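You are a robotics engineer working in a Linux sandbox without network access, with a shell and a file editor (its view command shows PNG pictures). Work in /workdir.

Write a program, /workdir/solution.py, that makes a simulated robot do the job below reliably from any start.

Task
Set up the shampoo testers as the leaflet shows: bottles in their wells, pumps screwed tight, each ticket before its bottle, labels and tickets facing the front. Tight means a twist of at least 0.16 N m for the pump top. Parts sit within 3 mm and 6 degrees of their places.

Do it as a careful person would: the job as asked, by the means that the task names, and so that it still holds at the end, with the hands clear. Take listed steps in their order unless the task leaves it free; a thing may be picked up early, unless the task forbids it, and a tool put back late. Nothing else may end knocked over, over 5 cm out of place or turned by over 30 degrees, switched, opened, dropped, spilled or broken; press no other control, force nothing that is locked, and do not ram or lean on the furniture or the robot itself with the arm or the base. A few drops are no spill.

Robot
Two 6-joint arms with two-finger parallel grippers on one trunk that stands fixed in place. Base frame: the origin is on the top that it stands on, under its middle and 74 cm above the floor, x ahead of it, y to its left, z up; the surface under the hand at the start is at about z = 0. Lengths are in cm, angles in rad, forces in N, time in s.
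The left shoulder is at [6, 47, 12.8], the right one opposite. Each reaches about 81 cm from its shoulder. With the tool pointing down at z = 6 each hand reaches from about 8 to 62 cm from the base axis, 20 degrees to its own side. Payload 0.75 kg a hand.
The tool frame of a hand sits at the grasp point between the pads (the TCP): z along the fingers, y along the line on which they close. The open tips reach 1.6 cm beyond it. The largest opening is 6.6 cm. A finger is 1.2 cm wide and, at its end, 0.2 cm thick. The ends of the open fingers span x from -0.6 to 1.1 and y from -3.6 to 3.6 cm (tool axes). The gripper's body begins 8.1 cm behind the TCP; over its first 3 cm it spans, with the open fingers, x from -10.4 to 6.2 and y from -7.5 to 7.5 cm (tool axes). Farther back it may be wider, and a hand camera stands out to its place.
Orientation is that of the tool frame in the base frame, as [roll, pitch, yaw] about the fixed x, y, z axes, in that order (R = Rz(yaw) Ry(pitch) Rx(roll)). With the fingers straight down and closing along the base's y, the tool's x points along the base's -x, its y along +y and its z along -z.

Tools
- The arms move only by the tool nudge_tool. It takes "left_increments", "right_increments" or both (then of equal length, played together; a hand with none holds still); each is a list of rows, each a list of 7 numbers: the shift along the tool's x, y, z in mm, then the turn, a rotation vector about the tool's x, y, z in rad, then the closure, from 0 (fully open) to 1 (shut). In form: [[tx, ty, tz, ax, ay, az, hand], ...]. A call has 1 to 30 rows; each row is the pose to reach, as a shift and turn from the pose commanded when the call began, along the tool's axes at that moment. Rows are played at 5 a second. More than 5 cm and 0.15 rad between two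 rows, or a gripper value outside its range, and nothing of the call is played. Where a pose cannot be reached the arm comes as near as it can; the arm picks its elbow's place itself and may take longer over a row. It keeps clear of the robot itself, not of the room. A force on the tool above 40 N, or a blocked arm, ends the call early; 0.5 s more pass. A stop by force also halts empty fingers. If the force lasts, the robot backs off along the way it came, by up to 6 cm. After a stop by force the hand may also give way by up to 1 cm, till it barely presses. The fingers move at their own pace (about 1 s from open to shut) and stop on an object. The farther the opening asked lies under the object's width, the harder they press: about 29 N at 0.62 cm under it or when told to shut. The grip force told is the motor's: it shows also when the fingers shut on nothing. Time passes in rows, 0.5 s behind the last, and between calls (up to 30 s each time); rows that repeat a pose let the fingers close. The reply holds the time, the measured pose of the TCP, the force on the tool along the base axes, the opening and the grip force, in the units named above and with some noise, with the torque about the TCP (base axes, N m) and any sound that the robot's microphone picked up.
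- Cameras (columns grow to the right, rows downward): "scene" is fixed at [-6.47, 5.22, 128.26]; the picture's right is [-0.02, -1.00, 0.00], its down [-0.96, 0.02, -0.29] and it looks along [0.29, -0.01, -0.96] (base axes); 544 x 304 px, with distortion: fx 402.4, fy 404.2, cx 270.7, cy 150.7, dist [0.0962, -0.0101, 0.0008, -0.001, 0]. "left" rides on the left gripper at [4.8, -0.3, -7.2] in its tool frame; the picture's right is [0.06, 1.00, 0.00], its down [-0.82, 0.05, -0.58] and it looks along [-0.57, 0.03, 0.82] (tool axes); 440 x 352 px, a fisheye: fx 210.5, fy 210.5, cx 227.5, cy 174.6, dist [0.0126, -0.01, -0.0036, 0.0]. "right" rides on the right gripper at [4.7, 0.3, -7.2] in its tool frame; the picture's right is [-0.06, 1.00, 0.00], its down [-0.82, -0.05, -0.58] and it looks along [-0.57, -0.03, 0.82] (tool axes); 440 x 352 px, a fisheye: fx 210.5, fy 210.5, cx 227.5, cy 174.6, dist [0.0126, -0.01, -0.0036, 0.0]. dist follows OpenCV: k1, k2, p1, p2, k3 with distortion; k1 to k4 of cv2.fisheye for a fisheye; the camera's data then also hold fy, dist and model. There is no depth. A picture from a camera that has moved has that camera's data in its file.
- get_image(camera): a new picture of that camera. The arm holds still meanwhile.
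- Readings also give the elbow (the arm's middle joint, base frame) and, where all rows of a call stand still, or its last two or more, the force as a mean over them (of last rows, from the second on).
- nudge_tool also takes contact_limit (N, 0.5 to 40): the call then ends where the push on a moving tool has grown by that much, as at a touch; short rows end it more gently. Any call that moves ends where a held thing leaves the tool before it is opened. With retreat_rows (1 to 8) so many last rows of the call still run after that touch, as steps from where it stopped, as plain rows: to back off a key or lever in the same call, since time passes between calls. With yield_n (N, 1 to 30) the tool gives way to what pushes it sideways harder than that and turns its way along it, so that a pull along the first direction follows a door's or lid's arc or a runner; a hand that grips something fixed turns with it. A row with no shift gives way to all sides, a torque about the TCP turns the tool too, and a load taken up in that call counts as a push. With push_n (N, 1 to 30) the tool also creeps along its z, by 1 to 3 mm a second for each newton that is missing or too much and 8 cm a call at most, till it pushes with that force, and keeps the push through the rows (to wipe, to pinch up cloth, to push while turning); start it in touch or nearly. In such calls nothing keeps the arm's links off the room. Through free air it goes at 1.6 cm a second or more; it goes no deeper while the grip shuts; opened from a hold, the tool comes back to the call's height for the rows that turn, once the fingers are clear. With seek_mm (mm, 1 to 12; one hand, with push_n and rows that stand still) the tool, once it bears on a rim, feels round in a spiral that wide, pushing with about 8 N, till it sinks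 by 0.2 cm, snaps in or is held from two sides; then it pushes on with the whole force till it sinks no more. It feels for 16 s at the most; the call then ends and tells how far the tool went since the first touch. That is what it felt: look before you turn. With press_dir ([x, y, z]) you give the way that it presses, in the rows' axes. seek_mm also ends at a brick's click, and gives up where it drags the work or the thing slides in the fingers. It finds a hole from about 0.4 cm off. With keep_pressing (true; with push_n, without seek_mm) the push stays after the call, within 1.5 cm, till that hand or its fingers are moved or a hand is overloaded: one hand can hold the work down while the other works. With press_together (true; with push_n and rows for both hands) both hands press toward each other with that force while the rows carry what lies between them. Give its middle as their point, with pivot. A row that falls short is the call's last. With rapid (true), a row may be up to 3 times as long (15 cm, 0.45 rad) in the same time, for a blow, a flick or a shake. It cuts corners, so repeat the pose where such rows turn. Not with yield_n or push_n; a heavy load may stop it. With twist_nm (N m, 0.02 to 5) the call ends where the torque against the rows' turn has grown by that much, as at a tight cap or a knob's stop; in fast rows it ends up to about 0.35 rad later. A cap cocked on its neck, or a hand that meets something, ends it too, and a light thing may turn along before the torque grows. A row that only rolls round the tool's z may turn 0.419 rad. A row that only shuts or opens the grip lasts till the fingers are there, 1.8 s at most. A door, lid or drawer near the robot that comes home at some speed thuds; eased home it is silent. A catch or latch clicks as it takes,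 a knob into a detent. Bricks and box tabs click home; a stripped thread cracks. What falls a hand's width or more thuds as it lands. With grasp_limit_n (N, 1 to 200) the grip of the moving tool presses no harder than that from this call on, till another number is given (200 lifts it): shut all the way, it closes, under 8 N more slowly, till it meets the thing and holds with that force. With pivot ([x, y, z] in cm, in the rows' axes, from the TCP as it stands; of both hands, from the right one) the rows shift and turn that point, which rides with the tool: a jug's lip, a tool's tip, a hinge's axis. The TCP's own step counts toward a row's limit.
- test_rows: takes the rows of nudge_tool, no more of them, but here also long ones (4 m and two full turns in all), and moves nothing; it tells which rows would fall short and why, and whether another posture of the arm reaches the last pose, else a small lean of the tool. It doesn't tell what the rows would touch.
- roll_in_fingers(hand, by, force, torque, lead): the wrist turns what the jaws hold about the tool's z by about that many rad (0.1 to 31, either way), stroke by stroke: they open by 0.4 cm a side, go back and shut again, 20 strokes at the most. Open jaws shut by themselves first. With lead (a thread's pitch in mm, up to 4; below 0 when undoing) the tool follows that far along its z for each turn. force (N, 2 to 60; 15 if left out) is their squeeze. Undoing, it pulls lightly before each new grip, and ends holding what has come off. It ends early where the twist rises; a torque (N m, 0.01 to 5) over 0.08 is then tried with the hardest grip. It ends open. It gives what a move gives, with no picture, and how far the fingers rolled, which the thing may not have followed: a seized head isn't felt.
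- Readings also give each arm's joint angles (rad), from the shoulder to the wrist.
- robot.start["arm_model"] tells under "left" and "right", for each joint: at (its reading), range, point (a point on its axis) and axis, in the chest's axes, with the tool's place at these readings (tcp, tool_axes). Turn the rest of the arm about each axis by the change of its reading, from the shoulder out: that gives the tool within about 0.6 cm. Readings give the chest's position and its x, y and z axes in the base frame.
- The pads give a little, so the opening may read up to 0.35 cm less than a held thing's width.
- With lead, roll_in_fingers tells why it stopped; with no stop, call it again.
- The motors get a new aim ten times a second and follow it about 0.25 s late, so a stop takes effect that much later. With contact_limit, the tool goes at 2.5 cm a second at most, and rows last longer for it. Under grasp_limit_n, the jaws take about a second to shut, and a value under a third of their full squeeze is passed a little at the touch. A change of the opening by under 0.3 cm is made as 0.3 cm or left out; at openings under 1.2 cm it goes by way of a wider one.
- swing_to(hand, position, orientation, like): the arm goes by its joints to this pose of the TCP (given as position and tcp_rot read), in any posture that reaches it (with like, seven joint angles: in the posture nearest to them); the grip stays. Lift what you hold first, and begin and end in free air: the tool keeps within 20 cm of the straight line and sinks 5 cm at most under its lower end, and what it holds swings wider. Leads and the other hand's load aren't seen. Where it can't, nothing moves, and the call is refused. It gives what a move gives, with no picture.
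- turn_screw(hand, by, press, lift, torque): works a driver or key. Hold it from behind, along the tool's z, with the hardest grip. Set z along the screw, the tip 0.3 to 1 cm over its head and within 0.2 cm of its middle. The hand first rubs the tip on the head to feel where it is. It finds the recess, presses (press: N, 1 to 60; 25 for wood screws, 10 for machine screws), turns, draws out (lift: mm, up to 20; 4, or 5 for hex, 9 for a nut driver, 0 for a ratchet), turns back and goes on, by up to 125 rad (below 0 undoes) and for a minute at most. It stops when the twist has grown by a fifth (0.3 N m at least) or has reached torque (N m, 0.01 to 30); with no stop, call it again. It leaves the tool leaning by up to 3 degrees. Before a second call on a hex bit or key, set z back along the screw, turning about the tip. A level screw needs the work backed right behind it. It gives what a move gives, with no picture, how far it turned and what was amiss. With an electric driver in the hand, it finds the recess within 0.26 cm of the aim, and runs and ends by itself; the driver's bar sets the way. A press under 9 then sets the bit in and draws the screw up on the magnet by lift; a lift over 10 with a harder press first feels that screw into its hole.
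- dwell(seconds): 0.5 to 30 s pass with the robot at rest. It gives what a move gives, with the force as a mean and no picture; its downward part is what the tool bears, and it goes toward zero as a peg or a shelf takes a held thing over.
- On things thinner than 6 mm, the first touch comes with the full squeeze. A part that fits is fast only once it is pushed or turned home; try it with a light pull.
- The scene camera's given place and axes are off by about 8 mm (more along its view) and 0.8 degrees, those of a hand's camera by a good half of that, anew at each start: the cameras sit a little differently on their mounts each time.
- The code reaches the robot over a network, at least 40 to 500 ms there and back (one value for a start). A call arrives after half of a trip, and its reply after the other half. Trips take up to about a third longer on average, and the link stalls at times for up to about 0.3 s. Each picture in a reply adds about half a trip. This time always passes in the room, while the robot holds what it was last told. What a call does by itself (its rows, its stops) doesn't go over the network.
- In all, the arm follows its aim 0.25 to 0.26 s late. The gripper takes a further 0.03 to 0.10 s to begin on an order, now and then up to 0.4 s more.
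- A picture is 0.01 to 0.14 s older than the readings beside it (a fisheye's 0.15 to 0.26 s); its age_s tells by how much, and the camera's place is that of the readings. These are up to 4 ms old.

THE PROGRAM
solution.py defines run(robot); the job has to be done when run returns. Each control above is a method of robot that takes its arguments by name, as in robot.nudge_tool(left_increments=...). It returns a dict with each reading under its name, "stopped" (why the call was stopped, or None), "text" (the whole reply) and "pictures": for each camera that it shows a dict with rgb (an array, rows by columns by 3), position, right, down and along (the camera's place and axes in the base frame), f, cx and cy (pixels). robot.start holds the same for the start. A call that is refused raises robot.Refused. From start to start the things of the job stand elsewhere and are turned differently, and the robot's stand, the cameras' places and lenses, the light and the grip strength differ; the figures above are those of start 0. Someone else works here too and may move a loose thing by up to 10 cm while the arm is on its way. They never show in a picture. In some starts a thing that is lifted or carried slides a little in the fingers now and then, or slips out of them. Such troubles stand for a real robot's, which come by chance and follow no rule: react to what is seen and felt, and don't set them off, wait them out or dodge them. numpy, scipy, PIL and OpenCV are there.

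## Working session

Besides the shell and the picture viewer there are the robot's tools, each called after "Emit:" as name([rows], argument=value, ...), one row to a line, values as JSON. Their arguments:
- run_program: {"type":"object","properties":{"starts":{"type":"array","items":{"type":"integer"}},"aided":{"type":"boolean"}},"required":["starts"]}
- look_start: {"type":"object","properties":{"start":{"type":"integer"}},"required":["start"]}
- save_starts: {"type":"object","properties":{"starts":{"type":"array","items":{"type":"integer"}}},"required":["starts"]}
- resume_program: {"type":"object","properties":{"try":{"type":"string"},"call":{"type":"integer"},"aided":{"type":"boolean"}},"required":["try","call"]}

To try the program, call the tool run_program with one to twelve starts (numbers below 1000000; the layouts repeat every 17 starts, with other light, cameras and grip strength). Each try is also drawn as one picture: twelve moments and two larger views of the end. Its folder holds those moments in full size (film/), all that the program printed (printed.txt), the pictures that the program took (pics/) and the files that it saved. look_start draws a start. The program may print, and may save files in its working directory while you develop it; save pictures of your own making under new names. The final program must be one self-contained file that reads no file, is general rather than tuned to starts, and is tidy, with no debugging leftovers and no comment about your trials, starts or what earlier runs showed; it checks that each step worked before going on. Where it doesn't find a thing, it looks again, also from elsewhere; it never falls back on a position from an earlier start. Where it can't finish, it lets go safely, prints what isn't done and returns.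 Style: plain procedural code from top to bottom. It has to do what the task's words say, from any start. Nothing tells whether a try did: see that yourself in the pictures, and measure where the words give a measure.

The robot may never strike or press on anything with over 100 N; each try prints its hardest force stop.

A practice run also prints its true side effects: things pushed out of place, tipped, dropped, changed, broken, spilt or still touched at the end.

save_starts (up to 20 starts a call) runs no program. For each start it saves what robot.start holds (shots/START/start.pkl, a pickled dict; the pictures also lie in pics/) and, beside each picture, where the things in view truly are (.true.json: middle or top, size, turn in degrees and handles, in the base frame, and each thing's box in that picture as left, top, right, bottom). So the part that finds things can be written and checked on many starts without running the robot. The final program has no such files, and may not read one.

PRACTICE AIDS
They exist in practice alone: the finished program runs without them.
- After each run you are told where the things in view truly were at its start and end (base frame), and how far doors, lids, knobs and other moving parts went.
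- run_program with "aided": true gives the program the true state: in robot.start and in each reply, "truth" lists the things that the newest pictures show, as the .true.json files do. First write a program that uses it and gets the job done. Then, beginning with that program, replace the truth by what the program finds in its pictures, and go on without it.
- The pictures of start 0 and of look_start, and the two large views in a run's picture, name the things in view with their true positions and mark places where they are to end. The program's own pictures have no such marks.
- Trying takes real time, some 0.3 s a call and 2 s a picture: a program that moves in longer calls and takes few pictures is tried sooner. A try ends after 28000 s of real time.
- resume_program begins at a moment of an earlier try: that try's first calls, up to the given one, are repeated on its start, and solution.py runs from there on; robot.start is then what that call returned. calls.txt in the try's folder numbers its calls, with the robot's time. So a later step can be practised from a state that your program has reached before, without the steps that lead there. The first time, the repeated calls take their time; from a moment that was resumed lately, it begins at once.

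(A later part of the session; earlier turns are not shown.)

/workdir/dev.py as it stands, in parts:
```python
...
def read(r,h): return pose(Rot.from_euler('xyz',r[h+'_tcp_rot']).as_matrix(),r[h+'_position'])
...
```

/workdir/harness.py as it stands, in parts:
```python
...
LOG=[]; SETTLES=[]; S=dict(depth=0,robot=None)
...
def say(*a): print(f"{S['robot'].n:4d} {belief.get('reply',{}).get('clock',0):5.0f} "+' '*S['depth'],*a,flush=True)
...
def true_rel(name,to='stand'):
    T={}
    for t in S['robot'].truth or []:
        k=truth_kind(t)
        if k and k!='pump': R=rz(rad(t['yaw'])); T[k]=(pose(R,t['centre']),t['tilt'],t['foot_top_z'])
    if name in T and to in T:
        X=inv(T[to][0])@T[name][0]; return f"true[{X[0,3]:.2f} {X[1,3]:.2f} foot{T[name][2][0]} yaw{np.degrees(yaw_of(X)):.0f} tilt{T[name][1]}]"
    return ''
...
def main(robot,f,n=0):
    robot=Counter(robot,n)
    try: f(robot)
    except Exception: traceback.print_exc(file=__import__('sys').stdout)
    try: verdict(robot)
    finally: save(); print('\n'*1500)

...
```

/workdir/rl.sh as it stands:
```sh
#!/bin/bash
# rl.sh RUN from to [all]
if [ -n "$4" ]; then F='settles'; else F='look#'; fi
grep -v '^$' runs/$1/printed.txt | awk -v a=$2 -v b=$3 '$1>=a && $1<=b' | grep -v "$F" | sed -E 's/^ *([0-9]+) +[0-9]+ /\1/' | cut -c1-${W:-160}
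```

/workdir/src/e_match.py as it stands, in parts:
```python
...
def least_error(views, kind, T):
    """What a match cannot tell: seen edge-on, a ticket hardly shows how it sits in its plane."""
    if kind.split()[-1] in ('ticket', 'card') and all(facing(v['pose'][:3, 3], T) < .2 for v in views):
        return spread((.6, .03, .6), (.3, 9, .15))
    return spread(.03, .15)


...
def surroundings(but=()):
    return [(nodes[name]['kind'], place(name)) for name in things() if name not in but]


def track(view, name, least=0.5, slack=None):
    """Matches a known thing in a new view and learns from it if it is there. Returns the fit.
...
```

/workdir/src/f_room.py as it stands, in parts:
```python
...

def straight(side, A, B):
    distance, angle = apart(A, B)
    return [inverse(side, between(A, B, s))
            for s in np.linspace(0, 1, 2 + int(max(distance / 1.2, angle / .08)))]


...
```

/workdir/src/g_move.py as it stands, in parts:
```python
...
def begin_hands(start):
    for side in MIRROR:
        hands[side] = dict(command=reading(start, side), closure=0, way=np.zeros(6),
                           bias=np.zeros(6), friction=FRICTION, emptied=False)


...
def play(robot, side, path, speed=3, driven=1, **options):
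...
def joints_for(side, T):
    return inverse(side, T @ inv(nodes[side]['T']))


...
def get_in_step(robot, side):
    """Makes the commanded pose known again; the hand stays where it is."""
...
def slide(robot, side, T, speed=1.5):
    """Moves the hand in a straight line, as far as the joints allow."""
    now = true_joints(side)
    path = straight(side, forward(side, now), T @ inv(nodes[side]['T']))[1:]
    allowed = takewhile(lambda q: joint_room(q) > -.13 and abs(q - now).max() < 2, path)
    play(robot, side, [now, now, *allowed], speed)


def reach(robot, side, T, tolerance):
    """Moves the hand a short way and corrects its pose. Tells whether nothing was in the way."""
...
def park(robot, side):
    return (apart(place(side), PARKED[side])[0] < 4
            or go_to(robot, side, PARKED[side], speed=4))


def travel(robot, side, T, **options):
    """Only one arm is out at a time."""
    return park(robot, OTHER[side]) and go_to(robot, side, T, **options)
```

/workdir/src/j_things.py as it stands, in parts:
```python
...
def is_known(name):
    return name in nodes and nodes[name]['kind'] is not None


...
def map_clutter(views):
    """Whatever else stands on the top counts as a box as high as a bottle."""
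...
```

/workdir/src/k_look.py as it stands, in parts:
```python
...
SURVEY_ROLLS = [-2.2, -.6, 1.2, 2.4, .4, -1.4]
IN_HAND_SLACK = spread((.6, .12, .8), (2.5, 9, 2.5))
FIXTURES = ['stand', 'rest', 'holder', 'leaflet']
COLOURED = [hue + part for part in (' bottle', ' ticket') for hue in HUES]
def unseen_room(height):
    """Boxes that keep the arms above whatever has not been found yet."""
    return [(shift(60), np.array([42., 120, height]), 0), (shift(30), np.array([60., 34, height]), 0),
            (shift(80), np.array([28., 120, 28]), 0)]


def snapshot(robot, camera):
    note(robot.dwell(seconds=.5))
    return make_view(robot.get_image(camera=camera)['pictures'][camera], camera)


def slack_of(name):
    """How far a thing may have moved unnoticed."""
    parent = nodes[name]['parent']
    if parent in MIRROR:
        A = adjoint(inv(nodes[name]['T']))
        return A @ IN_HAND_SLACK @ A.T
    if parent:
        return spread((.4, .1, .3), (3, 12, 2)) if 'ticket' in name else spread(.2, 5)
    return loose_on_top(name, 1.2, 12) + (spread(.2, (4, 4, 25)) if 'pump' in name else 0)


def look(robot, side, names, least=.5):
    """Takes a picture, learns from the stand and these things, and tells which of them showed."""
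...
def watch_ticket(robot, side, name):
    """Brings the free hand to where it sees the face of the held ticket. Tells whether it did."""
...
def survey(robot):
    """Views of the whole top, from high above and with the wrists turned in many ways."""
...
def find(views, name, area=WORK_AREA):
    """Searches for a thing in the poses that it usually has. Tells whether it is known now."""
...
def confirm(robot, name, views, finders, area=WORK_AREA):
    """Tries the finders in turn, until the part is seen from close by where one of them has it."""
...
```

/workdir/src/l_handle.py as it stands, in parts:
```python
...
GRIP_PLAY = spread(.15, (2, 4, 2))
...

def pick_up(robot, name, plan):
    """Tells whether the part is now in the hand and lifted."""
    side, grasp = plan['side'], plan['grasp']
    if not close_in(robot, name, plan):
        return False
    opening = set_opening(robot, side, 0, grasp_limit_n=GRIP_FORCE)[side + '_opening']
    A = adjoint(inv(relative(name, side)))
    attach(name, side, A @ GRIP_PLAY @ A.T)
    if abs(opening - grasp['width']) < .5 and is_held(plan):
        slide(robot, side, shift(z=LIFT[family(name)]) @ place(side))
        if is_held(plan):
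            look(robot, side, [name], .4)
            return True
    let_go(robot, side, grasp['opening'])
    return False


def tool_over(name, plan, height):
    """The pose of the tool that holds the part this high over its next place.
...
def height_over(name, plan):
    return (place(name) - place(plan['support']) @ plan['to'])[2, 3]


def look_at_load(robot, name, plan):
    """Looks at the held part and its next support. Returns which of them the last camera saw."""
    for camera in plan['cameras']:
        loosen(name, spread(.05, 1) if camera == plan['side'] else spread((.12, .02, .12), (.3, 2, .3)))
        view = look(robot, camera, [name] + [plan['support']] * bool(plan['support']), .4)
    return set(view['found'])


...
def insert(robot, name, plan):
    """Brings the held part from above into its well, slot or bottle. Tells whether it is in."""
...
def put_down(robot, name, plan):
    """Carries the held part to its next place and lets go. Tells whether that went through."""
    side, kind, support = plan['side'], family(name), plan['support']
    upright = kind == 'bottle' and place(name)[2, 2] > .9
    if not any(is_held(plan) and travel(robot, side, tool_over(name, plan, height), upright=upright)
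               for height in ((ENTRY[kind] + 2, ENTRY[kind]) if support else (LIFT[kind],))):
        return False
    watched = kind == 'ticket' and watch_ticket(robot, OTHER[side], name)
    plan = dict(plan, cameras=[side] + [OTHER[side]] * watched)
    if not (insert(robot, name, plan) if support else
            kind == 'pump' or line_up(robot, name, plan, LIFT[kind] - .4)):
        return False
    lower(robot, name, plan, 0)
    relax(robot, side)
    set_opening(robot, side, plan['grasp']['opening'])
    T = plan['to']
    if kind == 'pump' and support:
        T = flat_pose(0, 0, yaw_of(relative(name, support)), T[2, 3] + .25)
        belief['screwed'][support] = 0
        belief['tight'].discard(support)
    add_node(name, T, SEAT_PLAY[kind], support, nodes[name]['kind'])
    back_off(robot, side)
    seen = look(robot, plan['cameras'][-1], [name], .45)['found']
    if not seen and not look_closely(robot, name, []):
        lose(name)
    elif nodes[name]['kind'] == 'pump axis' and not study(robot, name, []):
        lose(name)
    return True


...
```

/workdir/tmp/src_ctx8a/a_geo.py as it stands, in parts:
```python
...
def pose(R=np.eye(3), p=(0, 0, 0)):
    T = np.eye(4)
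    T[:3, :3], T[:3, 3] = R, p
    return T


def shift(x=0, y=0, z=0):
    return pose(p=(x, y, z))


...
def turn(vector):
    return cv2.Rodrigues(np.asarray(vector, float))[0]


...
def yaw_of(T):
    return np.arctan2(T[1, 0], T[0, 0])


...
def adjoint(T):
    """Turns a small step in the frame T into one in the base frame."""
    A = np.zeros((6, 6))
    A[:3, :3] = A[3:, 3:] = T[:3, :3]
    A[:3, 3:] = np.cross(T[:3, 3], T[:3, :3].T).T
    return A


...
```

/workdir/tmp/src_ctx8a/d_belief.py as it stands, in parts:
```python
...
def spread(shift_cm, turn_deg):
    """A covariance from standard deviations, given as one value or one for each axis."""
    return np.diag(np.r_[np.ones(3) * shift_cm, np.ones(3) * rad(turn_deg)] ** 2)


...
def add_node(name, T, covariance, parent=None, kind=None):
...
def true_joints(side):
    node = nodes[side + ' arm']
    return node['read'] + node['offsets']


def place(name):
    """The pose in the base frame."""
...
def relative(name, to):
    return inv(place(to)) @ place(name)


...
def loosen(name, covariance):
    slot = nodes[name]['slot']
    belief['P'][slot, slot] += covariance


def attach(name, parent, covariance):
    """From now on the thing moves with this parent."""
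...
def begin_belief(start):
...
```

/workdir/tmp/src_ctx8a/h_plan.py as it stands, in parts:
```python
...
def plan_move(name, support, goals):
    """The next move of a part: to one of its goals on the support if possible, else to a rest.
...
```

```bash
cd /workdir && dmesg 2>/dev/null | grep -i -E "oom|killed" | tail -3; W=150 ./rl.sh 045_start53 700 770 all; echo; W=150 ./rl.sh 045_start56 648 702 all
```

```text
700   look#121 stand:56/92! rest:95/56 olive ti:89/43 
707   look#122 stand:58/113! olive ti:44/46 
707  put_down olive ticket <left tilt25 w0.3 c0.3 final>
709   watch_ticket right olive ticket -> True 
711   look#123 olive ti:71/45 stand:72/118 est[0.01 -4.82 6.01 yaw0 tilt0] true[0.03 -4.90 foot6.0 yaw-1 tilt1]
713   look#124 olive ti:71/61~0.2,1 stand:58/188 est[-0.23 -4.82 5.91 yaw0 tilt1] true[-0.07 -4.90 foot5.9 yaw-1 tilt1]
717   look#125 olive ti:75/48 stand:75/102 est[0.06 -4.70 3.76 yaw-0 tilt0] true[0.14 -4.71 foot3.8 yaw-1 tilt1]
719   look#126 olive ti:83/58 stand:77/181 est[0.08 -4.67 3.79 yaw-0 tilt1] true[0.14 -4.71 foot3.8 yaw-1 tilt1]
726   lower 0.9 -> False 1.66 Fz 15.9
728   look#127 olive ti:58/39~0.8,7 stand:83/103 est[0.83 -4.34 3.33 yaw1 tilt7] true[0.15 -4.41 foot3.3 yaw-1 tilt3]
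730   look#128 olive ti:82/44~0.8,6 stand:77/168 est[0.02 -4.43 3.13 yaw1 tilt3] true[0.15 -4.41 foot3.2 yaw-1 tilt3]
733   look#129 olive ti:76/49~0.3,4 stand:74/105 est[0.13 -4.71 4.03 yaw3 tilt2] true[0.43 -5.02 foot4.2 yaw-1 tilt3]
735   look#130 olive ti:81/59 stand:71/180 est[0.11 -4.74 4.09 yaw2 tilt2] true[0.33 -5.01 foot4.2 yaw-1 tilt3]
738   look#131 olive ti:79/49 stand:74/101 est[-0.05 -4.59 3.72 yaw0 tilt0] true[0.13 -4.81 foot3.9 yaw-3 tilt1]
740   look#132 olive ti:80/57 stand:78/181 est[-0.05 -4.58 3.77 yaw-0 tilt0] true[0.14 -4.71 foot3.9 yaw-3 tilt1]
745   lower 0.9 -> False 1.60 Fz 10.3
747   look#133 olive ti:85/28 stand:77/100 est[0.42 -4.49 3.17 yaw1 tilt1] true[0.64 -4.73 foot3.2 yaw-3 tilt2]
749   look#134 olive ti:80/44 stand:77/168 est[0.47 -4.50 3.16 yaw1 tilt2] true[0.64 -4.73 foot3.2 yaw-3 tilt2]
752   look#135 olive ti:80/49 stand:74/106 est[0.05 -4.66 4.24 yaw0 tilt0] true[0.33 -4.81 foot4.4 yaw-4 tilt1]
754   look#136 olive ti:75/60 stand:71/180 est[0.06 -4.65 4.30 yaw-0 tilt1] true[0.33 -4.81 foot4.4 yaw-4 tilt1]
761   look#137 olive ti:75/48 stand:74/104 est[-0.04 -4.64 3.61 yaw0 tilt0] true[0.23 -4.81 foot3.7 yaw-3 tilt1]
763   look#138 olive ti:82/58 stand:81/168 est[0.01 -4.69 3.60 yaw-0 tilt1] true[0.23 -4.81 foot3.7 yaw-3 tilt1]
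768   lower 0.9 -> False 1.60 Fz 14.7
770   look#139 olive ti:89/28~0.2,4 stand:79/103 est[0.26 -4.32 3.26 yaw3 tilt3] true[0.24 -4.61 foot3.3 yaw-3 tilt1]

650   look#112 stand:83/137 olive ti:63/32 
650  put_down olive ticket <left tilt0 w0.3 c0.3 final>
652   go_to off 0.87 [0.81 0.02 0.33]
652   watch_ticket right olive ticket -> True 
654   look#113 olive ti:84/32 stand:85/147~0.3,0 est[0.04 -4.13 6.09 yaw-1 tilt0] true[0.02 -4.14 foot6.2 yaw-0 tilt0]
656   look#114 olive ti:72/53~0.2,1 stand:63/178 est[-0.13 -4.13 6.24 yaw-1 tilt0] true[0.02 -4.14 foot6.2 yaw-0 tilt0]
663   look#115 olive ti:85/32 stand:82/127 est[0.10 -4.66 3.66 yaw-0 tilt1] true[0.05 -4.65 foot3.7 yaw-0 tilt1]
665   look#116 olive ti:80/52 stand:68/170 est[0.05 -4.66 3.75 yaw0 tilt1] true[0.05 -4.65 foot3.7 yaw-0 tilt1]
669   lower 0.9 -> False 1.63 Fz 15.6
671   look#117 olive ti:84/15~0.2,1 stand:82/119 est[0.24 -4.54 3.32 yaw0 tilt2] true[0.17 -4.57 foot3.2 yaw-0 tilt1]
673   look#118 olive ti:80/40~0.2,1 stand:75/136~0.3,0 est[0.09 -4.87 3.24 yaw0 tilt1] true[0.07 -4.55 foot3.1 yaw-0 tilt1]
676   look#119 olive ti:75/31 stand:76/140~0.3,0 est[0.03 -4.20 4.16 yaw-1 tilt1] true[0.01 -4.24 foot4.1 yaw-0 tilt1]
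678   look#120 olive ti:79/51~0.2,1 stand:63/170 est[-0.04 -4.24 4.28 yaw-0 tilt1] true[0.11 -4.26 foot4.2 yaw-0 tilt1]
681   look#121 olive ti:88/31 stand:82/126 est[0.13 -4.61 3.62 yaw-0 tilt1] true[0.17 -4.57 foot3.6 yaw-0 tilt1]
683   look#122 olive ti:79/51 stand:71/170 est[0.06 -4.61 3.65 yaw-0 tilt1] true[0.07 -4.55 foot3.6 yaw-0 tilt1]
685   lower 0.9 -> False 1.59 Fz 15.4
687   look#123 olive ti:90/15~0.3,2 stand:81/121 est[0.22 -4.59 3.25 yaw0 tilt2] true[0.05 -4.65 foot2.7 yaw-0 tilt1]
689   look#124 olive ti:76/35~0.2,1 stand:76/159 est[0.07 -4.70 2.14 yaw0 tilt2] true[0.05 -4.65 foot2.1 yaw-0 tilt1]
690   lower 0 -> True 0.06 Fz 5.2
695   look#125 stand:76/166 olive ti:79/47 est[-0.05 -4.65 1.62 yaw-0 tilt1] true[0.05 -4.65 foot1.6 yaw-0 tilt0]
695 put_in_place almond ticket stand
695  plan_move almond ticket stand -> <right tilt25 w0.3 c0.3 final> 
695  pick_up almond ticket <right tilt25 w0.3 c0.3 final>
700   look#126 stand:48/106! rest:87/66~0.3,0 almond t:89/36 
701   settle 0.29 [-0.27 -0.03 -0.09]
```

```bash
cd /workdir && W=150 ./rl.sh 045_start60 735 825 all | grep -v settle; echo; W=150 ./rl.sh 045_start59 790 862 all | grep -v settle
```

```text
738   look#131 rest:95/80 almond t:84/34 
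741   look#132 rest:95/71 almond t:76/42 
746   look#133 almond t:84/44~0.3,4 
746  put_down almond ticket <left tilt12 w0.3 c0.6 final>
747   watch_ticket right almond ticket -> False 
749   look#134 almond t:86/44 stand:73/111 est[9.34 -4.55 6.22 yaw0 tilt0] true[9.33 -4.60 foot6.2 yaw0 tilt4]
754   look#135 almond t:88/44 stand:72/97 est[9.50 -4.59 3.72 yaw0 tilt0] true[9.54 -4.67 foot3.7 yaw0 tilt4]
756   lower 0.9 -> False 1.79 Fz 15.3
758   look#136 almond t:89/41 stand:70/94 est[9.53 -4.47 3.40 yaw-0 tilt1] true[9.53 -4.57 foot3.4 yaw0 tilt5]
761   look#137 almond t:90/44 stand:86/101 est[9.46 -4.63 4.00 yaw0 tilt0] true[9.44 -4.68 foot4.0 yaw1 tilt4]
766   look#138 almond t:90/44 stand:86/97 est[9.47 -4.67 3.71 yaw0 tilt0] true[9.44 -4.68 foot3.7 yaw1 tilt4]
769   lower 0.9 -> False 1.80 Fz 18.6
771   look#139 almond t:89/40 stand:70/93 est[9.62 -4.57 3.40 yaw0 tilt1] true[9.54 -4.67 foot3.4 yaw0 tilt5]
774   look#140 almond t:88/44 stand:87/96 est[9.55 -4.70 3.98 yaw-0 tilt0] true[9.55 -4.77 foot4.0 yaw0 tilt4]
777   look#141 almond t:91/44 stand:88/97 est[9.43 -4.68 3.73 yaw-0 tilt0] true[9.44 -4.68 foot3.7 yaw0 tilt4]
779   lower 0.9 -> False 1.79 Fz 18.3
781   look#142 almond t:88/39 stand:71/93 est[9.51 -4.44 3.39 yaw0 tilt1] true[9.53 -4.57 foot3.4 yaw0 tilt5]
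782  put_down -> False 
782  put_down almond ticket <left tilt12 w0.3 c0.6 final>
783   go_to failed right [-3.3  16.74 14.73] q [ 2.    0.96  0.7  -1.18  1.34 -1.33]
783   watch_ticket right almond ticket -> False 
785   look#143 almond t:82/44 rest:94/43 
790   look#144 almond t:81/44 rest:94/42 
793   lower 0.9 -> True 0.98 Fz 19.9
795   look#145 almond t:76/26 rest:91/41 
796   lower 0 -> True 0.08 Fz 20.1
801   look#146 almond t:79/52 
804  look#147 stand:82/151 
807  look#148 stand:79/101 
810  look#149 stand:70/142 
810  recheck_fixtures  -> None 
810  plan_move almond ticket stand -> <left tilt12 w0.3 c1.5 final> 
810  pick_up almond ticket <left tilt12 w0.3 c1.5 final>
814   look#150 rest:74/68 almond t:93/50~0.1,3 
817   look#151 rest:73/59 almond t:86/58~0.2,4 
820   let_go left 1.70
822    lose almond ticket -> None 
823  pick_up -> False 

790   watch_ticket left almond ticket -> True 
792   look#143 almond t:86/43 stand:80/136~0.2,0 est[9.53 -3.88 5.83 yaw-1 tilt0] true[9.49 -3.94 foot5.0 yaw1 tilt3]
794   look#144 almond t:84/61~0.3,3 stand:95/86~0.3,0 est[9.43 -4.22 5.50 yaw1 tilt3] true[9.50 -3.84 foot5.0 yaw1 tilt3]
802   look#145 almond t:85/46 stand:77/118~0.3,0 est[9.61 -4.34 3.73 yaw-1 tilt0] true[9.66 -4.36 foot3.4 yaw-1 tilt0]
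804   look#146 almond t:90/56 stand:91/73~0.2,0 est[9.50 -4.63 3.71 yaw-1 tilt0] true[9.66 -4.36 foot3.4 yaw-1 tilt0]
811   lower 0.9 -> False 2.11 Fz 16.5
813   look#147 almond t:83/47 stand:75/121~0.2,1 est[8.94 -4.06 3.69 yaw-0 tilt2] true[9.08 -4.11 foot3.4 yaw-0 tilt1]
815   look#148 almond t:95/56 stand:93/88~0.2,0 est[8.93 -4.31 3.66 yaw-0 tilt0] true[9.08 -4.11 foot3.4 yaw-0 tilt1]
818   look#149 almond t:83/47 stand:77/106~0.3,0 est[9.34 -4.58 3.91 yaw0 tilt0] true[9.43 -4.64 foot3.7 yaw1 tilt0]
820   look#150 almond t:91/56 stand:87/72~0.3,0 est[9.28 -4.91 3.94 yaw0 tilt0] true[9.43 -4.64 foot3.7 yaw1 tilt0]
827   look#151 almond t:84/47 stand:76/128~0.4,0 est[9.65 -4.28 3.67 yaw-0 tilt0] true[9.66 -4.36 foot3.4 yaw-0 tilt0]
829   look#152 almond t:91/55 stand:91/74~0.3,0 est[9.53 -4.56 3.66 yaw-0 tilt0] true[9.66 -4.36 foot3.4 yaw-0 tilt0]
833   lower 0.9 -> False 2.10 Fz 15.4
835   look#153 almond t:75/47 stand:75/118~0.2,0 est[8.99 -4.10 3.68 yaw0 tilt2] true[9.18 -4.12 foot3.4 yaw1 tilt0]
837   look#154 almond t:94/56 stand:94/87~0.2,0 est[8.97 -4.33 3.62 yaw-0 tilt0] true[9.08 -4.11 foot3.4 yaw1 tilt0]
840   look#155 almond t:84/48 stand:79/110~0.2,0 est[9.47 -4.46 4.06 yaw0 tilt0] true[9.55 -4.45 foot3.9 yaw1 tilt0]
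842   look#156 almond t:89/57 stand:89/89~0.2,0 est[9.41 -4.73 4.10 yaw-0 tilt0] true[9.54 -4.55 foot3.9 yaw1 tilt0]
848   look#157 almond t:83/47 stand:82/114~0.2,0 est[9.55 -4.29 3.70 yaw0 tilt0] true[9.56 -4.35 foot3.4 yaw1 tilt0]
850   look#158 almond t:91/56 stand:92/86~0.2,0 est[9.44 -4.51 3.70 yaw0 tilt1] true[9.56 -4.35 foot3.5 yaw1 tilt0]
853   lower 0.9 -> False 2.02 Fz 15.9
855   look#159 almond t:77/48 stand:75/123~0.2,0 est[9.00 -4.00 3.61 yaw0 tilt2] true[9.18 -4.02 foot3.4 yaw-0 tilt0]
857   look#160 almond t:95/55 stand:89/87~0.2,0 est[9.02 -4.23 3.63 yaw-0 tilt0] true[9.18 -4.02 foot3.4 yaw-0 tilt0]
858  put_down -> False 
858  put_down almond ticket <right tilt25 w0.3 c0.3 final>
861   go_to failed left [13.37 17.51 10.24] q [ 1.91 -0.07  2.47 -1.21  1.12 -1.23]
```

```bash
cd /workdir && python - <<'E'
def sub(path, old, new, count=1):
    s=open(path).read(); assert s.count(old)>=1, (path, old); open(path,'w').write(s.replace(old,new) if count==0 else s.replace(old,new,count))
sub('src/e_match.py',"return spread((.6, .03, .6), (.3, 9, .15))","return spread((3, .03, 3), (.3, 45, .15))")
sub('src/e_match.py',"a ticket hardly shows how","a ticket does not show how")
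sub('src/k_look.py',"IN_HAND_SLACK = spread((.6, .12, .8), (2.5, 9, 2.5))\n","")
sub('src/k_look.py',"""        A = adjoint(inv(nodes[name]['T']))
        return A @ IN_HAND_SLACK @ A.T
""","""        A, across = adjoint(inv(nodes[name]['T'])), .1 if 'ticket' in name else 1
        return A @ spread((.6, .12 * across, .8), (2.5 * across, 9, 2.5 * across)) @ A.T
""")
sub('src/l_handle.py','''    A = adjoint(inv(relative(name, side)))
    attach(name, side, A @ GRIP_PLAY @ A.T)
''','''    note_grip(name, side)
''')
sub('src/l_handle.py','''def pick_up(robot, name, plan):''','''def note_grip(name, side):
    """The part now moves with the hand. A ticket lies square in the middle between the fingers."""
    T = relative(name, side)
    A = adjoint(inv(T))
    attach(name, side, A @ GRIP_PLAY @ A.T)
    if 'ticket' in name:
        across = T[:3, abs(T[1, :3]).argmax()]
        T = pose(turn(np.cross(across, [0, np.sign(across[1]), 0]))) @ T
        add_node(name, shift(y=-T[1, 3]) @ T, A @ spread((.15, .03, .15), (.3, 2, .3)) @ A.T, side, name)


def pick_up(robot, name, plan):''')
sub('src/l_handle.py','''    """Looks at the held part and its next support. Returns which of them the last camera saw."""
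    for camera in plan['cameras']:
        loosen(name, spread(.05, 1) if camera == plan['side'] else spread((.12, .02, .12), (.3, 2, .3)))
        view = look(robot, camera, [name] + [plan['support']] * bool(plan['support']), .4)
    return set(view['found'])
''','''    """Looks at the held part and its next support. Returns which of them were seen.

    Of a ticket, the holding hand sees how it stands across its slot, the watching hand the rest."""
    side, support = plan['side'], plan['support']
    loosen(name, slack_of(name) / 16 if 'ticket' in name else spread(.05, 1))
    seen = set(look(robot, side, [name] + [support] * bool(support), .4)['found'])
    if plan['watched']:
        loosen(OTHER[side], spread(.2, .4))
        view = snapshot(robot, OTHER[side])
        if not (track(view, support, .4)['good'] and track(view, name, .4, slack_of(name))['good']):
            seen -= {name}
    return seen
''')
sub('src/l_handle.py','''    watched = kind == 'ticket' and watch_ticket(robot, OTHER[side], name)
    plan = dict(plan, cameras=[side] + [OTHER[side]] * watched)
''','''    plan = dict(plan, watched=kind == 'ticket' and watch_ticket(robot, OTHER[side], name))
''')
sub('src/l_handle.py',"look(robot, plan['cameras'][-1], [name], .45)","look(robot, OTHER[side] if plan['watched'] else side, [name], .45)")
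# harness: log every snapshot's tracks, also those made outside look()
s=open('harness.py').read()
s+='''
_lal=lib.look_at_load; _snap=lib.snapshot
def snap_(robot,camera): S['view']=_snap(robot,camera); return S['view']
lib.snapshot=snap_
def lal_(robot,name,plan):
    r=_lal(robot,name,plan)
    if plan['watched']:
        v=S['view']; LOG.append(dict(h=v['camera'],pic={k:v[k] for k in('rgb','f','fy','cx','cy','dist','model')},pose=v['pose'],tag=str(robot.n),objs=surroundings(),mask=v['mask'])); X=relative(name,'stand')
        say(f'look#{len(LOG)-1} W',*v.get('log',[]),f"est[{X[0,3]:.2f} {X[1,3]:.2f} {X[2,3]:.2f} yaw{np.degrees(yaw_of(X)):.0f} tilt{np.degrees(np.arccos(min(X[2,2],1))):.0f}] "+true_rel(name))
    return r
lib.look_at_load=lal_
'''
open('harness.py','w').write(s)
E
cat > e20.py <<'E'
"""ticket entry experiment"""
import harness, lib
from harness import *
def zigzag(robot,name,plan,off,amp,n,top,bottom,speed):
    side=plan['side']; across=place(plan['support'])[:3,1]
    poses=[shift(*across*(off+amp*(-1)**k))@tool_over(name,plan,h) for k,h in enumerate(np.linspace(top,bottom,n))]
    poses+=[shift(*across*off)@tool_over(name,plan,h) for h in (bottom-.1,)]
    play(robot,side,[true_joints(side)]+[joints_for(side,T) for T in poses],speed)
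def f(robot):
    begin_belief(robot.start); begin_hands(robot.start); belief['clutter']=unseen_room(12)
    for side in MIRROR: get_in_step(robot,side); park(robot,side)
    views=survey(robot); lib.find(views,'stand'); [lib.find(views,n) for n in FIXTURES[1:]+COLOURED]; lib.find(views,PUMPS[0]); map_clutter(views)
    for n in COLOURED[3:]: confirm(robot,n,views,[find,find])
    del views[:]
    rng=np.random.default_rng(1); res=[]
    for k,h in enumerate(HUES):
        name=h+' ticket'
        if not is_known(name): continue
        plan=lib.plan_move(name,'stand',[shift((k-1)*9.5,SLOT_Y,SLOT_FLOOR)]); side=plan['side']
        if not plan['final'] or not lib.pick_up(robot,name,plan): continue
        travel(robot,side,tool_over(name,plan,4.5)); plan['watched']=lib.watch_ticket(robot,OTHER[side],name); across=place('stand')[:3,1]
        lib.look_at_load(robot,name,plan)
        for variant,off in (('straight',0),('zig',0),('zig',.2),('straight',0),('zig',-.2),('fast',0),('fast',.2),('fast',-.2)):
            reach(robot,side,tool_over(name,plan,2.3),.1); lib.look_at_load(robot,name,plan); reach(robot,side,tool_over(name,plan,2.3),.1)
            if variant=='straight': slide(robot,side,tool_over(name,plan,1),.7)
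            elif variant=='zig': zigzag(robot,name,plan,off,.35,9,2.0,1.1,.15)
            else: zigzag(robot,name,plan,off,.4,9,2.0,1.1,.3)
            X=relative(name,'stand'); hh=height_over(name,plan)
            say('TRIAL',variant,off,f"h {hh:.2f} dx {X[0,3]-plan['to'][0,3]:.2f} dy {X[1,3]-SLOT_Y:.2f} Fz {belief['reply'][side+'_force'][2]}"); res.append(f'{variant[0]}{off:+.1f}:{hh:.2f}')
            robot.get_image(camera='scene'); say('   ',true_rel(name))
            slide(robot,side,shift(z=2.4-hh)@place(side),1)
        lib.put_down(robot,name,plan); res.append('\n')
    print('RES',*res)
E
cat > solution.py <<'E'
import sys; sys.path.insert(0,'/workdir')
import harness, e20
harness.verdict=lambda r:None
def run(robot): harness.main(robot, e20.f)
E
python -c "import e20"
```

```text
(no output)
```

Emit:
run_program(starts=[53,56,59,60], aided=true)

```text
start 53: the program ran to its end; ended at 393 s after 224 calls; force stops 0; side effects: none; picture: runs/046_start53/film.png
truly, at the start (base frame, cm): tester stand middle [37.8, 9.2, 1.7], turned -88.0 degrees; wild fig tester middle [37.7, 35.6, 5.3], turned -89.0 degrees; wild fig ticket middle [18.3, 15.7, 3.1], turned -64.0 degrees; olive leaf tester middle [45.0, 34.4, 5.3], turned -54.0 degrees; olive leaf ticket middle [21.6, 8.9, 3.1], turned -64.0 degrees; almond tester middle [28.5, 33.4, 5.3], turned 23.0 degrees; almond ticket middle [15.1, 22.4, 3.1], turned -64.0 degrees; pump top middle [6.2, -15.9, 1.3], turned 20.0 degrees; pump top middle [15.0, 8.0, 1.3], turned -127.0 degrees; pump top middle [35.6, -15.4, 1.7], turned -97.0 degrees; lane divider middle [36.5, 47.0, 5.9], turned 0.0 degrees; pump holder middle [26.3, -15.9, 4.9], turned -104.0 degrees; divider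 rest middle [36.5, 47.0, 1.5], turned 0.0 degrees; new bud box middle [36.8, 58.2, 3.8], turned -93.0 degrees; new bud box middle [28.0, 58.2, 3.8], turned 86.0 degrees; ticket rest middle [18.3, 15.7, 1.1], turned -64.0 degrees
truly, at the end (base frame, cm): tester stand middle [37.8, 9.2, 1.7], turned -88.0 degrees; wild fig tester middle [37.7, 35.6, 5.3], turned -89.0 degrees; wild fig ticket middle [32.8, 18.7, 4.2], turned -88.0 degrees; olive leaf tester middle [45.0, 34.4, 5.3], turned -54.0 degrees; olive leaf ticket middle [21.6, 8.9, 3.1], turned -64.0 degrees; almond tester middle [28.5, 33.4, 5.3], turned 23.0 degrees; almond ticket middle [15.1, 22.4, 3.1], turned -64.0 degrees; pump top middle [6.2, -15.9, 1.3], turned 20.0 degrees; pump top middle [15.0, 8.0, 1.2], turned -127.0 degrees; pump top middle [35.6, -15.4, 1.7], turned -97.0 degrees; ticket rest middle [18.3, 15.7, 1.1], turned -64.0 degrees; lane divider middle [36.5, 47.0, 5.9], turned 0.0 degrees; divider rest middle [36.5, 47.0, 1.5], turned 0.0 degrees; pump holder middle [26.3, -15.9, 4.9], turned -104.0 degrees; new bud box middle [28.0, 58.2, 3.8], turned 86.0 degrees; new bud box middle [36.8, 58.2, 3.8], turned -93.0 degrees
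 look#35 W stand:91/235 fig tick:75/26 est[-9.39 -4.66 5.29 yaw0 tilt1] true[-9.27 -4.58 foot5.1 yaw1 tilt2]
 210   369   settle 0.28 [ 0.09 -0.11  0.22]
 210   369  put_down -> False 
 210   369  plan_move olive ticket stand -> <left tilt0 w0.3 c0.0 final> 
 210   369  pick_up olive ticket <left tilt0 w0.3 c0.0 final>
 215   380   look#36 stand:57/163! rest:92/63 olive ti:30/7! 
 215   380   lose olive ticket -> None 
 216   382  pick_up -> False 
 216   382  plan_move almond ticket stand -> <left tilt0 w0.3 c0.0 final> 
 216   382  pick_up almond ticket <left tilt0 w0.3 c0.0 final>
 220   387   look#37 rest:95/75 almond t:67/15 
 223   390   look#38 rest:94/64 almond t:64/3! 
 223   390   lose almond ticket -> None 
 224   392  pick_up -> False 
RES s+0.0:0.99 z+0.0:1.63 z+0.2:1.69 s+0.0:1.54 z-0.2:1.54 f+0.0:1.63 f+0.2:1.72 f-0.2:0.97 

settles 25 err pct [0.09 0.09 0.13 0.28] calls 1.1 {'left': array([ 5., 12.,  5.,  2.,  2.,  6.]), 'right': array([ 4., 11.,  9.,  2.,  3.,  6.])}

start 56: the program ran to its end; ended at 809 s after 501 calls; force stops 0; side effects: none; picture: runs/046_start56/film.png
truly, at the start (base frame, cm): tester stand middle [34.9, 4.4, 1.7], turned -82.0 degrees; wild fig tester middle [29.6, 24.5, 5.3], turned -84.0 degrees; wild fig ticket middle [18.2, 5.4, 3.1], turned -96.0 degrees; olive leaf tester middle [37.9, 28.1, 5.3], turned -122.0 degrees; olive leaf ticket middle [17.4, -2.0, 3.1], turned -96.0 degrees; almond tester middle [11.6, 26.1, 5.3], turned 26.0 degrees; almond ticket middle [19.0, 12.9, 3.1], turned -96.0 degrees; pump top middle [8.2, -21.2, 1.3], turned -36.0 degrees; pump top middle [27.7, -11.2, 1.3], turned -103.0 degrees; pump top middle [15.3, -30.0, 1.3], turned -50.0 degrees; pump holder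 middle [20.7, -22.0, 4.9], turned -96.0 degrees; ticket rest middle [18.2, 5.4, 1.1], turned -96.0 degrees; leaflet middle [56.1, 11.3, 13.3], turned -90.0 degrees; lane divider middle [31.5, 42.0, 5.9], turned 0.0 degrees; divider rest middle [31.5, 42.0, 1.5], turned 0.0 degrees; new bud box middle [31.8, 53.2, 3.8], turned -93.0 degrees
truly, at the end (base frame, cm): tester stand middle [34.9, 4.4, 1.7], turned -82.0 degrees; wild fig tester middle [29.6, 24.5, 5.3], turned -84.0 degrees; wild fig ticket middle [29.1, 13.1, 4.2], turned -82.0 degrees; olive leaf tester middle [37.9, 28.1, 5.3], turned -122.0 degrees; olive leaf ticket middle [30.3, 3.8, 4.2], turned -82.0 degrees; almond tester middle [11.6, 26.1, 5.3], turned 26.0 degrees; almond ticket middle [31.6, -5.6, 4.2], turned -82.0 degrees; pump top middle [8.2, -21.2, 1.3], turned -36.0 degrees; pump top middle [27.7, -11.2, 1.3], turned -103.0 degrees; pump top middle [15.3, -30.0, 1.3], turned -50.0 degrees; pump holder middle [20.7, -22.0, 4.9], turned -96.0 degrees; ticket rest middle [18.1, 5.5, 1.1], turned -96.0 degrees; leaflet middle [56.1, 11.3, 13.3], turned -90.0 degrees
.7 yaw-0 tilt0]
 486   791   look#83 W stand:84/162 almond t:94/54 est[9.52 -4.64 3.62 yaw-0 tilt0] true[9.54 -4.67 foot3.6 yaw-0 tilt0]
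 491   798   lower 0.9 -> True 0.38 Fz 2.3
 493   799   look#84 almond t:51/19 stand:84/154 est[9.38 -4.66 1.94 yaw0 tilt0] true[9.44 -4.66 foot2.0 yaw-0 tilt0]
 495   801   look#85 W stand:83/141 almond t:92/36 est[9.38 -4.68 1.88 yaw0 tilt0] true[9.44 -4.66 foot1.9 yaw-0 tilt0]
 496   803   lower 0 -> True -0.06 Fz 3.0
 501   809   look#86 stand:83/170 almond t:95/48 est[9.41 -4.66 1.61 yaw0 tilt0] true[9.44 -4.66 foot1.6 yaw-0 tilt0]
RES s+0.0:0.96 z+0.0:0.85 z+0.2:1.00 s+0.0:0.99 z-0.2:1.09 f+0.0:1.63 f+0.2:1.72 f-0.2:1.76 
 s+0.0:1.62 z+0.0:1.04 z+0.2:0.94 s+0.0:1.61 z-0.2:1.67 f+0.0:1.70 f+0.2:1.66 f-0.2:1.03 
 s+0.0:0.73 z+0.0:0.68 z+0.2:0.97 s+0.0:1.02 z-0.2:0.81 f+0.0:0.92 f+0.2:1.11 f-0.2:0.75 

settles 61 err pct [0.08 0.09 0.13 0.25] calls 1.5 {'left': array([ 6., 15.,  9.,  2.,  2.,  4.]), 'right': array([ 4., 11.,  9.,  2.,  3.,  6.])}

start 59: the program ran to its end; ended at 826 s after 518 calls; force stops 0; side effects: none; picture: runs/046_start59/film.png
truly, at the start (base frame, cm): tester stand middle [34.8, 10.4, 1.7], turned -85.0 degrees; wild fig tester middle [33.8, 36.8, 5.3], turned -95.0 degrees; wild fig ticket middle [21.4, 6.4, 3.1], turned -95.0 degrees; olive leaf tester middle [45.5, 34.5, 5.3], turned -135.0 degrees; olive leaf ticket middle [20.7, -1.1, 3.1], turned -95.0 degrees; almond tester middle [20.8, 28.7, 5.3], turned 118.0 degrees; almond ticket middle [22.0, 13.9, 3.1], turned -95.0 degrees; pump top middle [28.8, -19.1, 1.3], turned -95.0 degrees; pump top middle [37.7, -8.6, 1.8], turned -51.0 degrees; pump top middle [45.0, -17.1, 1.3], turned 11.0 degrees; pump holder middle [37.7, -12.9, 4.9], turned -85.0 degrees; ticket rest middle [21.4, 6.4, 1.1], turned -95.0 degrees; lane divider middle [36.5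, 47.0, 5.9], turned 0.0 degrees; divider rest middle [36.5, 47.0, 1.5], turned 0.0 degrees; leaflet middle [65.5, 9.8, 13.3], turned -86.0 degrees; new bud box middle [36.8, 58.2, 3.8], turned -93.0 degrees
truly, at the end (base frame, cm): tester stand middle [34.8, 10.4, 1.7], turned -85.0 degrees; wild fig tester middle [33.8, 36.8, 5.3], turned -95.0 degrees; wild fig ticket middle [29.4, 19.4, 4.2], turned -85.0 degrees; olive leaf tester middle [45.5, 34.5, 5.3], turned -135.0 degrees; olive leaf ticket middle [30.2, 9.9, 4.2], turned -85.0 degrees; almond tester middle [20.8, 28.7, 5.3], turned 118.0 degrees; almond ticket middle [30.9, 0.5, 4.2], turned -85.0 degrees; pump top middle [28.8, -19.1, 1.3], turned -95.0 degrees; pump top middle [37.7, -8.6, 1.8], turned -51.0 degrees; pump top middle [45.0, -17.1, 1.3], turned 11.0 degrees; ticket rest middle [20.8, 6.5, 1.1], turned -95.0 degrees; pump holder middle [37.7, -12.9, 4.9], turned -85.0 degrees; leaflet middle [65.5, 9.8, 13.3], turned -86.0 degrees
 yaw-1 tilt0]
 502   808   look#89 W stand:82/140 almond t:88/45 est[9.44 -4.66 3.57 yaw-0 tilt0] true[9.53 -4.65 foot3.7 yaw-1 tilt0]
 508   816   lower 0.9 -> True 0.71 Fz 1.9
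 510   817   look#90 almond t:93/28 stand:86/145 est[9.40 -4.59 2.28 yaw-0 tilt0] true[9.53 -4.65 foot2.4 yaw-0 tilt0]
 512   818   look#91 W stand:77/140 almond t:84/31 est[9.39 -4.57 2.23 yaw0 tilt0] true[9.53 -4.65 foot2.3 yaw-0 tilt0]
 513   821   lower 0 -> True -0.12 Fz 5.6
 518   826   look#92 stand:81/157 almond t:91/44 est[9.42 -4.67 1.60 yaw-0 tilt1] true[9.52 -4.75 foot1.6 yaw-0 tilt2]
RES s+0.0:0.85 z+0.0:1.67 z+0.2:1.58 s+0.0:1.57 z-0.2:1.60 f+0.0:1.64 f+0.2:1.63 f-0.2:1.65 
 s+0.0:0.97 z+0.0:0.95 z+0.2:1.58 s+0.0:1.62 z-0.2:1.48 f+0.0:1.52 f+0.2:1.54 f-0.2:1.71 
 s+0.0:1.02 z+0.0:0.97 z+0.2:0.87 s+0.0:1.08 z-0.2:0.99 f+0.0:0.97 f+0.2:0.99 f-0.2:0.92 

settles 63 err pct [0.08 0.1  0.13 0.38] calls 1.4 {'left': array([ 6., 14.,  4.,  1.,  2.,  5.]), 'right': array([ 4., 11.,  9.,  2.,  3.,  6.])}

start 60: the program ran to its end; ended at 700 s after 421 calls; force stops 0; side effects: none; picture: runs/046_start60/film.png
truly, at the start (base frame, cm): tester stand middle [30.7, 18.4, 1.7], turned -97.0 degrees; wild fig tester middle [28.4, 46.9, 5.3], turned -95.0 degrees; wild fig ticket middle [13.2, 21.1, 3.1], turned -67.0 degrees; olive leaf tester middle [43.3, 40.7, 5.3], turned -147.0 degrees; olive leaf ticket middle [16.2, 14.3, 3.1], turned -67.0 degrees; almond tester middle [19.5, 44.0, 5.3], turned -25.0 degrees; almond ticket middle [10.3, 28.0, 3.1], turned -67.0 degrees; pump top middle [24.7, 3.8, 2.0], turned 62.0 degrees; pump top middle [39.0, 4.2, 1.3], turned 103.0 degrees; pump top middle [42.1, -11.0, 1.3], turned -38.0 degrees; lane divider middle [31.5, 57.0, 5.9], turned 0.0 degrees; divider rest middle [31.5, 57.0, 1.5], turned 0.0 degrees; ticket rest middle [13.2, 21.1, 1.1], turned -67.0 degrees; new bud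 box middle [23.0, 68.2, 3.8], turned 86.0 degrees; new bud box middle [31.8, 68.2, 3.8], turned -93.0 degrees; new bud box middle [40.6, 68.2, 3.8], turned -82.0 degrees
truly, at the end (base frame, cm): tester stand middle [30.7, 18.4, 1.7], turned -97.0 degrees; wild fig ticket middle [27.3, 28.3, 4.2], turned -96.0 degrees; olive leaf tester middle [43.3, 40.7, 5.3], turned -147.0 degrees; olive leaf ticket middle [26.2, 18.9, 4.2], turned -96.0 degrees; almond tester middle [19.5, 44.0, 5.3], turned -25.0 degrees; almond ticket middle [25.1, 9.5, 4.2], turned -96.0 degrees; pump top middle [24.8, 3.8, 2.0], turned 62.0 degrees; pump top middle [39.0, 4.2, 1.3], turned 103.0 degrees; pump top middle [42.1, -11.0, 1.3], turned -38.0 degrees; pump holder middle [29.0, -5.1, 4.9], turned -97.0 degrees; ticket rest middle [13.3, 21.2, 1.1], turned -67.0 degrees; leaflet middle [60.7, 14.4, 13.3], turned -89.0 degrees
almond ticket -> False 
 406   680   look#65 almond t:74/36 stand:83/161 est[9.41 -4.88 6.03 yaw-0 tilt0] true[9.45 -4.78 foot6.0 yaw1 tilt0]
 411   687   look#66 almond t:78/36 stand:87/135 est[9.50 -4.68 3.71 yaw0 tilt0] true[9.63 -4.56 foot3.7 yaw1 tilt0]
 413   690   lower 0.9 -> True 0.47 Fz 2.0
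 415   691   look#67 almond t:57/19 stand:89/116 est[9.42 -4.60 2.03 yaw0 tilt0] true[9.52 -4.47 foot2.0 yaw1 tilt0]
 416   694   lower 0 -> True 0.00 Fz 13.0
 421   699   look#68 stand:81/175 almond t:86/34 est[9.50 -4.64 1.60 yaw0 tilt1] true[9.52 -4.47 foot1.6 yaw1 tilt0]
RES s+0.0:1.02 z+0.0:0.91 z+0.2:0.96 s+0.0:1.06 z-0.2:1.05 f+0.0:1.03 f+0.2:1.01 f-0.2:1.05 
 s+0.0:0.97 z+0.0:1.03 z+0.2:1.02 s+0.0:1.03 z-0.2:1.05 f+0.0:1.05 f+0.2:0.99 f-0.2:1.12 
 s+0.0:1.10 z+0.0:0.95 z+0.2:0.94 s+0.0:0.89 z-0.2:1.02 f+0.0:1.25 f+0.2:0.94 f-0.2:1.18 

settles 61 err pct [0.08 0.09 0.1  0.2 ] calls 0.9 {'left': array([ 5., 12.,  6.,  1.,  2.,  3.]), 'right': array([ 4., 11.,  9.,  2.,  3.,  6.])}
```

```bash
cd /workdir && for s in 53 56 59; do echo == $s; grep -v '^$' runs/046_start$s/printed.txt | grep -A1 TRIAL | grep -v '^--' | sed -E 's/^ *[0-9]+ +[0-9]+ +//' | paste - - | sed 's/TRIAL //; s/  */ /g' | head -16; done; W=150 ./rl.sh 046_start53 70 112 all | grep look
```

```text
== 53
straight 0 h 0.99 dx -0.11 dy 0.01 Fz 1.7	true[-9.47 -4.57 foot2.5 yaw0 tilt1]
zig 0 h 1.63 dx -0.09 dy 0.13 Fz 6.9	true[-9.46 -4.47 foot3.1 yaw0 tilt2]
zig 0.2 h 1.69 dx 0.03 dy 0.22 Fz 7.8	true[-9.36 -4.38 foot3.3 yaw0 tilt2]
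straight 0 h 1.54 dx -0.17 dy 0.14 Fz 13.2	true[-9.46 -4.47 foot3.0 yaw0 tilt2]
zig -0.2 h 1.54 dx -0.09 dy 0.01 Fz 5.2	true[-9.47 -4.57 foot3.1 yaw1 tilt1]
fast 0 h 1.63 dx -0.06 dy 0.10 Fz 7.2	true[-9.47 -4.57 foot3.1 yaw0 tilt1]
fast 0.2 h 1.72 dx -0.01 dy 0.20 Fz 7.6	true[-9.36 -4.48 foot3.2 yaw1 tilt2]
fast -0.2 h 0.97 dx -0.07 dy -0.05 Fz -0.5	true[-9.47 -4.57 foot2.5 yaw1 tilt0]
== 56
straight 0 h 0.96 dx -0.14 dy -0.03 Fz 2.0	true[-9.44 -4.63 foot2.5 yaw-0 tilt0]
zig 0 h 0.85 dx -0.16 dy -0.01 Fz -1.2	true[-9.44 -4.63 foot2.4 yaw-0 tilt0]
zig 0.2 h 1.00 dx -0.06 dy 0.07 Fz -0.6	true[-9.32 -4.55 foot2.5 yaw-0 tilt0]
straight 0 h 0.99 dx -0.10 dy 0.04 Fz 1.7	true[-9.42 -4.53 foot2.5 yaw-0 tilt1]
zig -0.2 h 1.09 dx -0.09 dy -0.00 Fz 0.2	true[-9.44 -4.63 foot2.6 yaw-0 tilt0]
fast 0 h 1.63 dx -0.11 dy 0.10 Fz 7.3	true[-9.42 -4.53 foot3.1 yaw-0 tilt1]
fast 0.2 h 1.72 dx 0.31 dy 0.16 Fz 6.8	true[-9.01 -4.49 foot3.2 yaw1 tilt2]
fast -0.2 h 1.76 dx 0.43 dy -0.02 Fz 4.7	true[-8.93 -4.60 foot3.2 yaw1 tilt2]
straight 0 h 1.62 dx -0.04 dy 0.01 Fz 12.3	true[0.15 -4.67 foot3.2 yaw-0 tilt0]
zig 0 h 1.04 dx -0.14 dy 0.01 Fz -0.9	true[0.05 -4.65 foot2.7 yaw-0 tilt0]
zig 0.2 h 0.94 dx -0.16 dy 0.03 Fz -1.5	true[0.05 -4.65 foot2.5 yaw-0 tilt1]
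straight 0 h 1.61 dx -0.06 dy -0.05 Fz 12.3	true[0.15 -4.67 foot3.3 yaw-0 tilt0]
zig -0.2 h 1.67 dx -0.05 dy 0.00 Fz 1.8	true[0.15 -4.67 foot3.2 yaw-0 tilt0]
fast 0 h 1.70 dx 0.04 dy 0.03 Fz 2.7	true[0.25 -4.68 foot3.3 yaw-0 tilt1]
fast 0.2 h 1.66 dx -0.03 dy 0.18 Fz 4.8	true[0.17 -4.57 foot3.3 yaw-0 tilt1]
fast -0.2 h 1.03 dx -0.14 dy 0.02 Fz -1.7	true[0.15 -4.67 foot2.6 yaw-0 tilt1]
== 59
straight 0 h 0.85 dx -0.16 dy 0.03 Fz 0.0	true[-9.43 -4.50 foot2.4 yaw-0 tilt0]
zig 0 h 1.67 dx 0.28 dy 0.17 Fz 5.3	true[-9.02 -4.43 foot3.2 yaw-0 tilt2]
zig 0.2 h 1.58 dx -0.07 dy 0.22 Fz 6.0	true[-9.32 -4.40 foot3.2 yaw-0 tilt1]
straight 0 h 1.57 dx -0.14 dy 0.12 Fz 14.7	true[-9.43 -4.50 foot3.2 yaw-1 tilt1]
zig -0.2 h 1.60 dx -0.14 dy 0.14 Fz 5.4	true[-9.43 -4.50 foot3.2 yaw-0 tilt1]
fast 0 h 1.64 dx 0.22 dy 0.14 Fz 6.8	true[-9.03 -4.53 foot3.2 yaw-0 tilt2]
fast 0.2 h 1.63 dx -0.10 dy 0.27 Fz 7.9	true[-9.32 -4.40 foot3.2 yaw-0 tilt2]
fast -0.2 h 1.65 dx 0.25 dy 0.03 Fz 5.9	true[-9.04 -4.63 foot3.1 yaw-0 tilt3]
straight 0 h 0.97 dx -0.21 dy 0.08 Fz 1.4	true[0.01 -4.52 foot2.6 yaw-0 tilt1]
zig 0 h 0.95 dx -0.09 dy -0.02 Fz -0.3	true[0.10 -4.63 foot2.6 yaw-0 tilt0]
zig 0.2 h 1.58 dx -0.03 dy 0.19 Fz 6.3	true[0.11 -4.53 foot3.2 yaw-0 tilt1]
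straight 0 h 1.62 dx 0.23 dy 0.12 Fz 11.6	true[0.50 -4.56 foot3.2 yaw-0 tilt2]
zig -0.2 h 1.48 dx -0.15 dy 0.09 Fz 3.5	true[0.10 -4.63 foot3.1 yaw-1 tilt1]
fast 0 h 1.52 dx -0.11 dy 0.08 Fz 4.5	true[0.11 -4.53 foot3.2 yaw-0 tilt1]
fast 0.2 h 1.54 dx -0.08 dy 0.20 Fz 5.1	true[0.21 -4.54 foot3.2 yaw-0 tilt1]
fast -0.2 h 1.71 dx 0.39 dy -0.11 Fz 3.5	true[0.59 -4.77 foot3.4 yaw-1 tilt0]
72 look#6 fig tick:77/33 stand:94/155 est[-9.44 -4.57 6.16 yaw-0 tilt0] true[-9.46 -4.47 foot6.1 yaw0 tilt0]
74 look#7 W stand:89/284 fig tick:73/43 est[-9.55 -4.55 6.19 yaw-0 tilt0] true[-9.46 -4.47 foot6.1 yaw0 tilt0]
80 look#8 fig tick:71/35 stand:87/153 est[-9.48 -4.66 3.94 yaw0 tilt0] true[-9.37 -4.58 foot3.9 yaw1 tilt0]
82 look#9 W stand:93/283 fig tick:76/41 est[-9.53 -4.66 3.93 yaw0 tilt0] true[-9.37 -4.58 foot3.9 yaw1 tilt0]
89 look#10 fig tick:71/35 stand:91/152 est[-9.50 -4.59 3.90 yaw-0 tilt0] true[-9.37 -4.58 foot3.8 yaw0 tilt1]
91 look#11 W stand:94/283 fig tick:77/41 est[-9.47 -4.58 3.93 yaw-0 tilt1] true[-9.37 -4.58 foot3.8 yaw0 tilt1]
102 look#12 fig tick:56/35 stand:85/153 est[-9.40 -4.68 3.92 yaw-0 tilt0] true[-9.27 -4.58 foot3.8 yaw1 tilt1]
104 look#13 W stand:92/284 fig tick:78/41 est[-9.42 -4.70 3.93 yaw-0 tilt0] true[-9.27 -4.68 foot3.8 yaw1 tilt1]
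```

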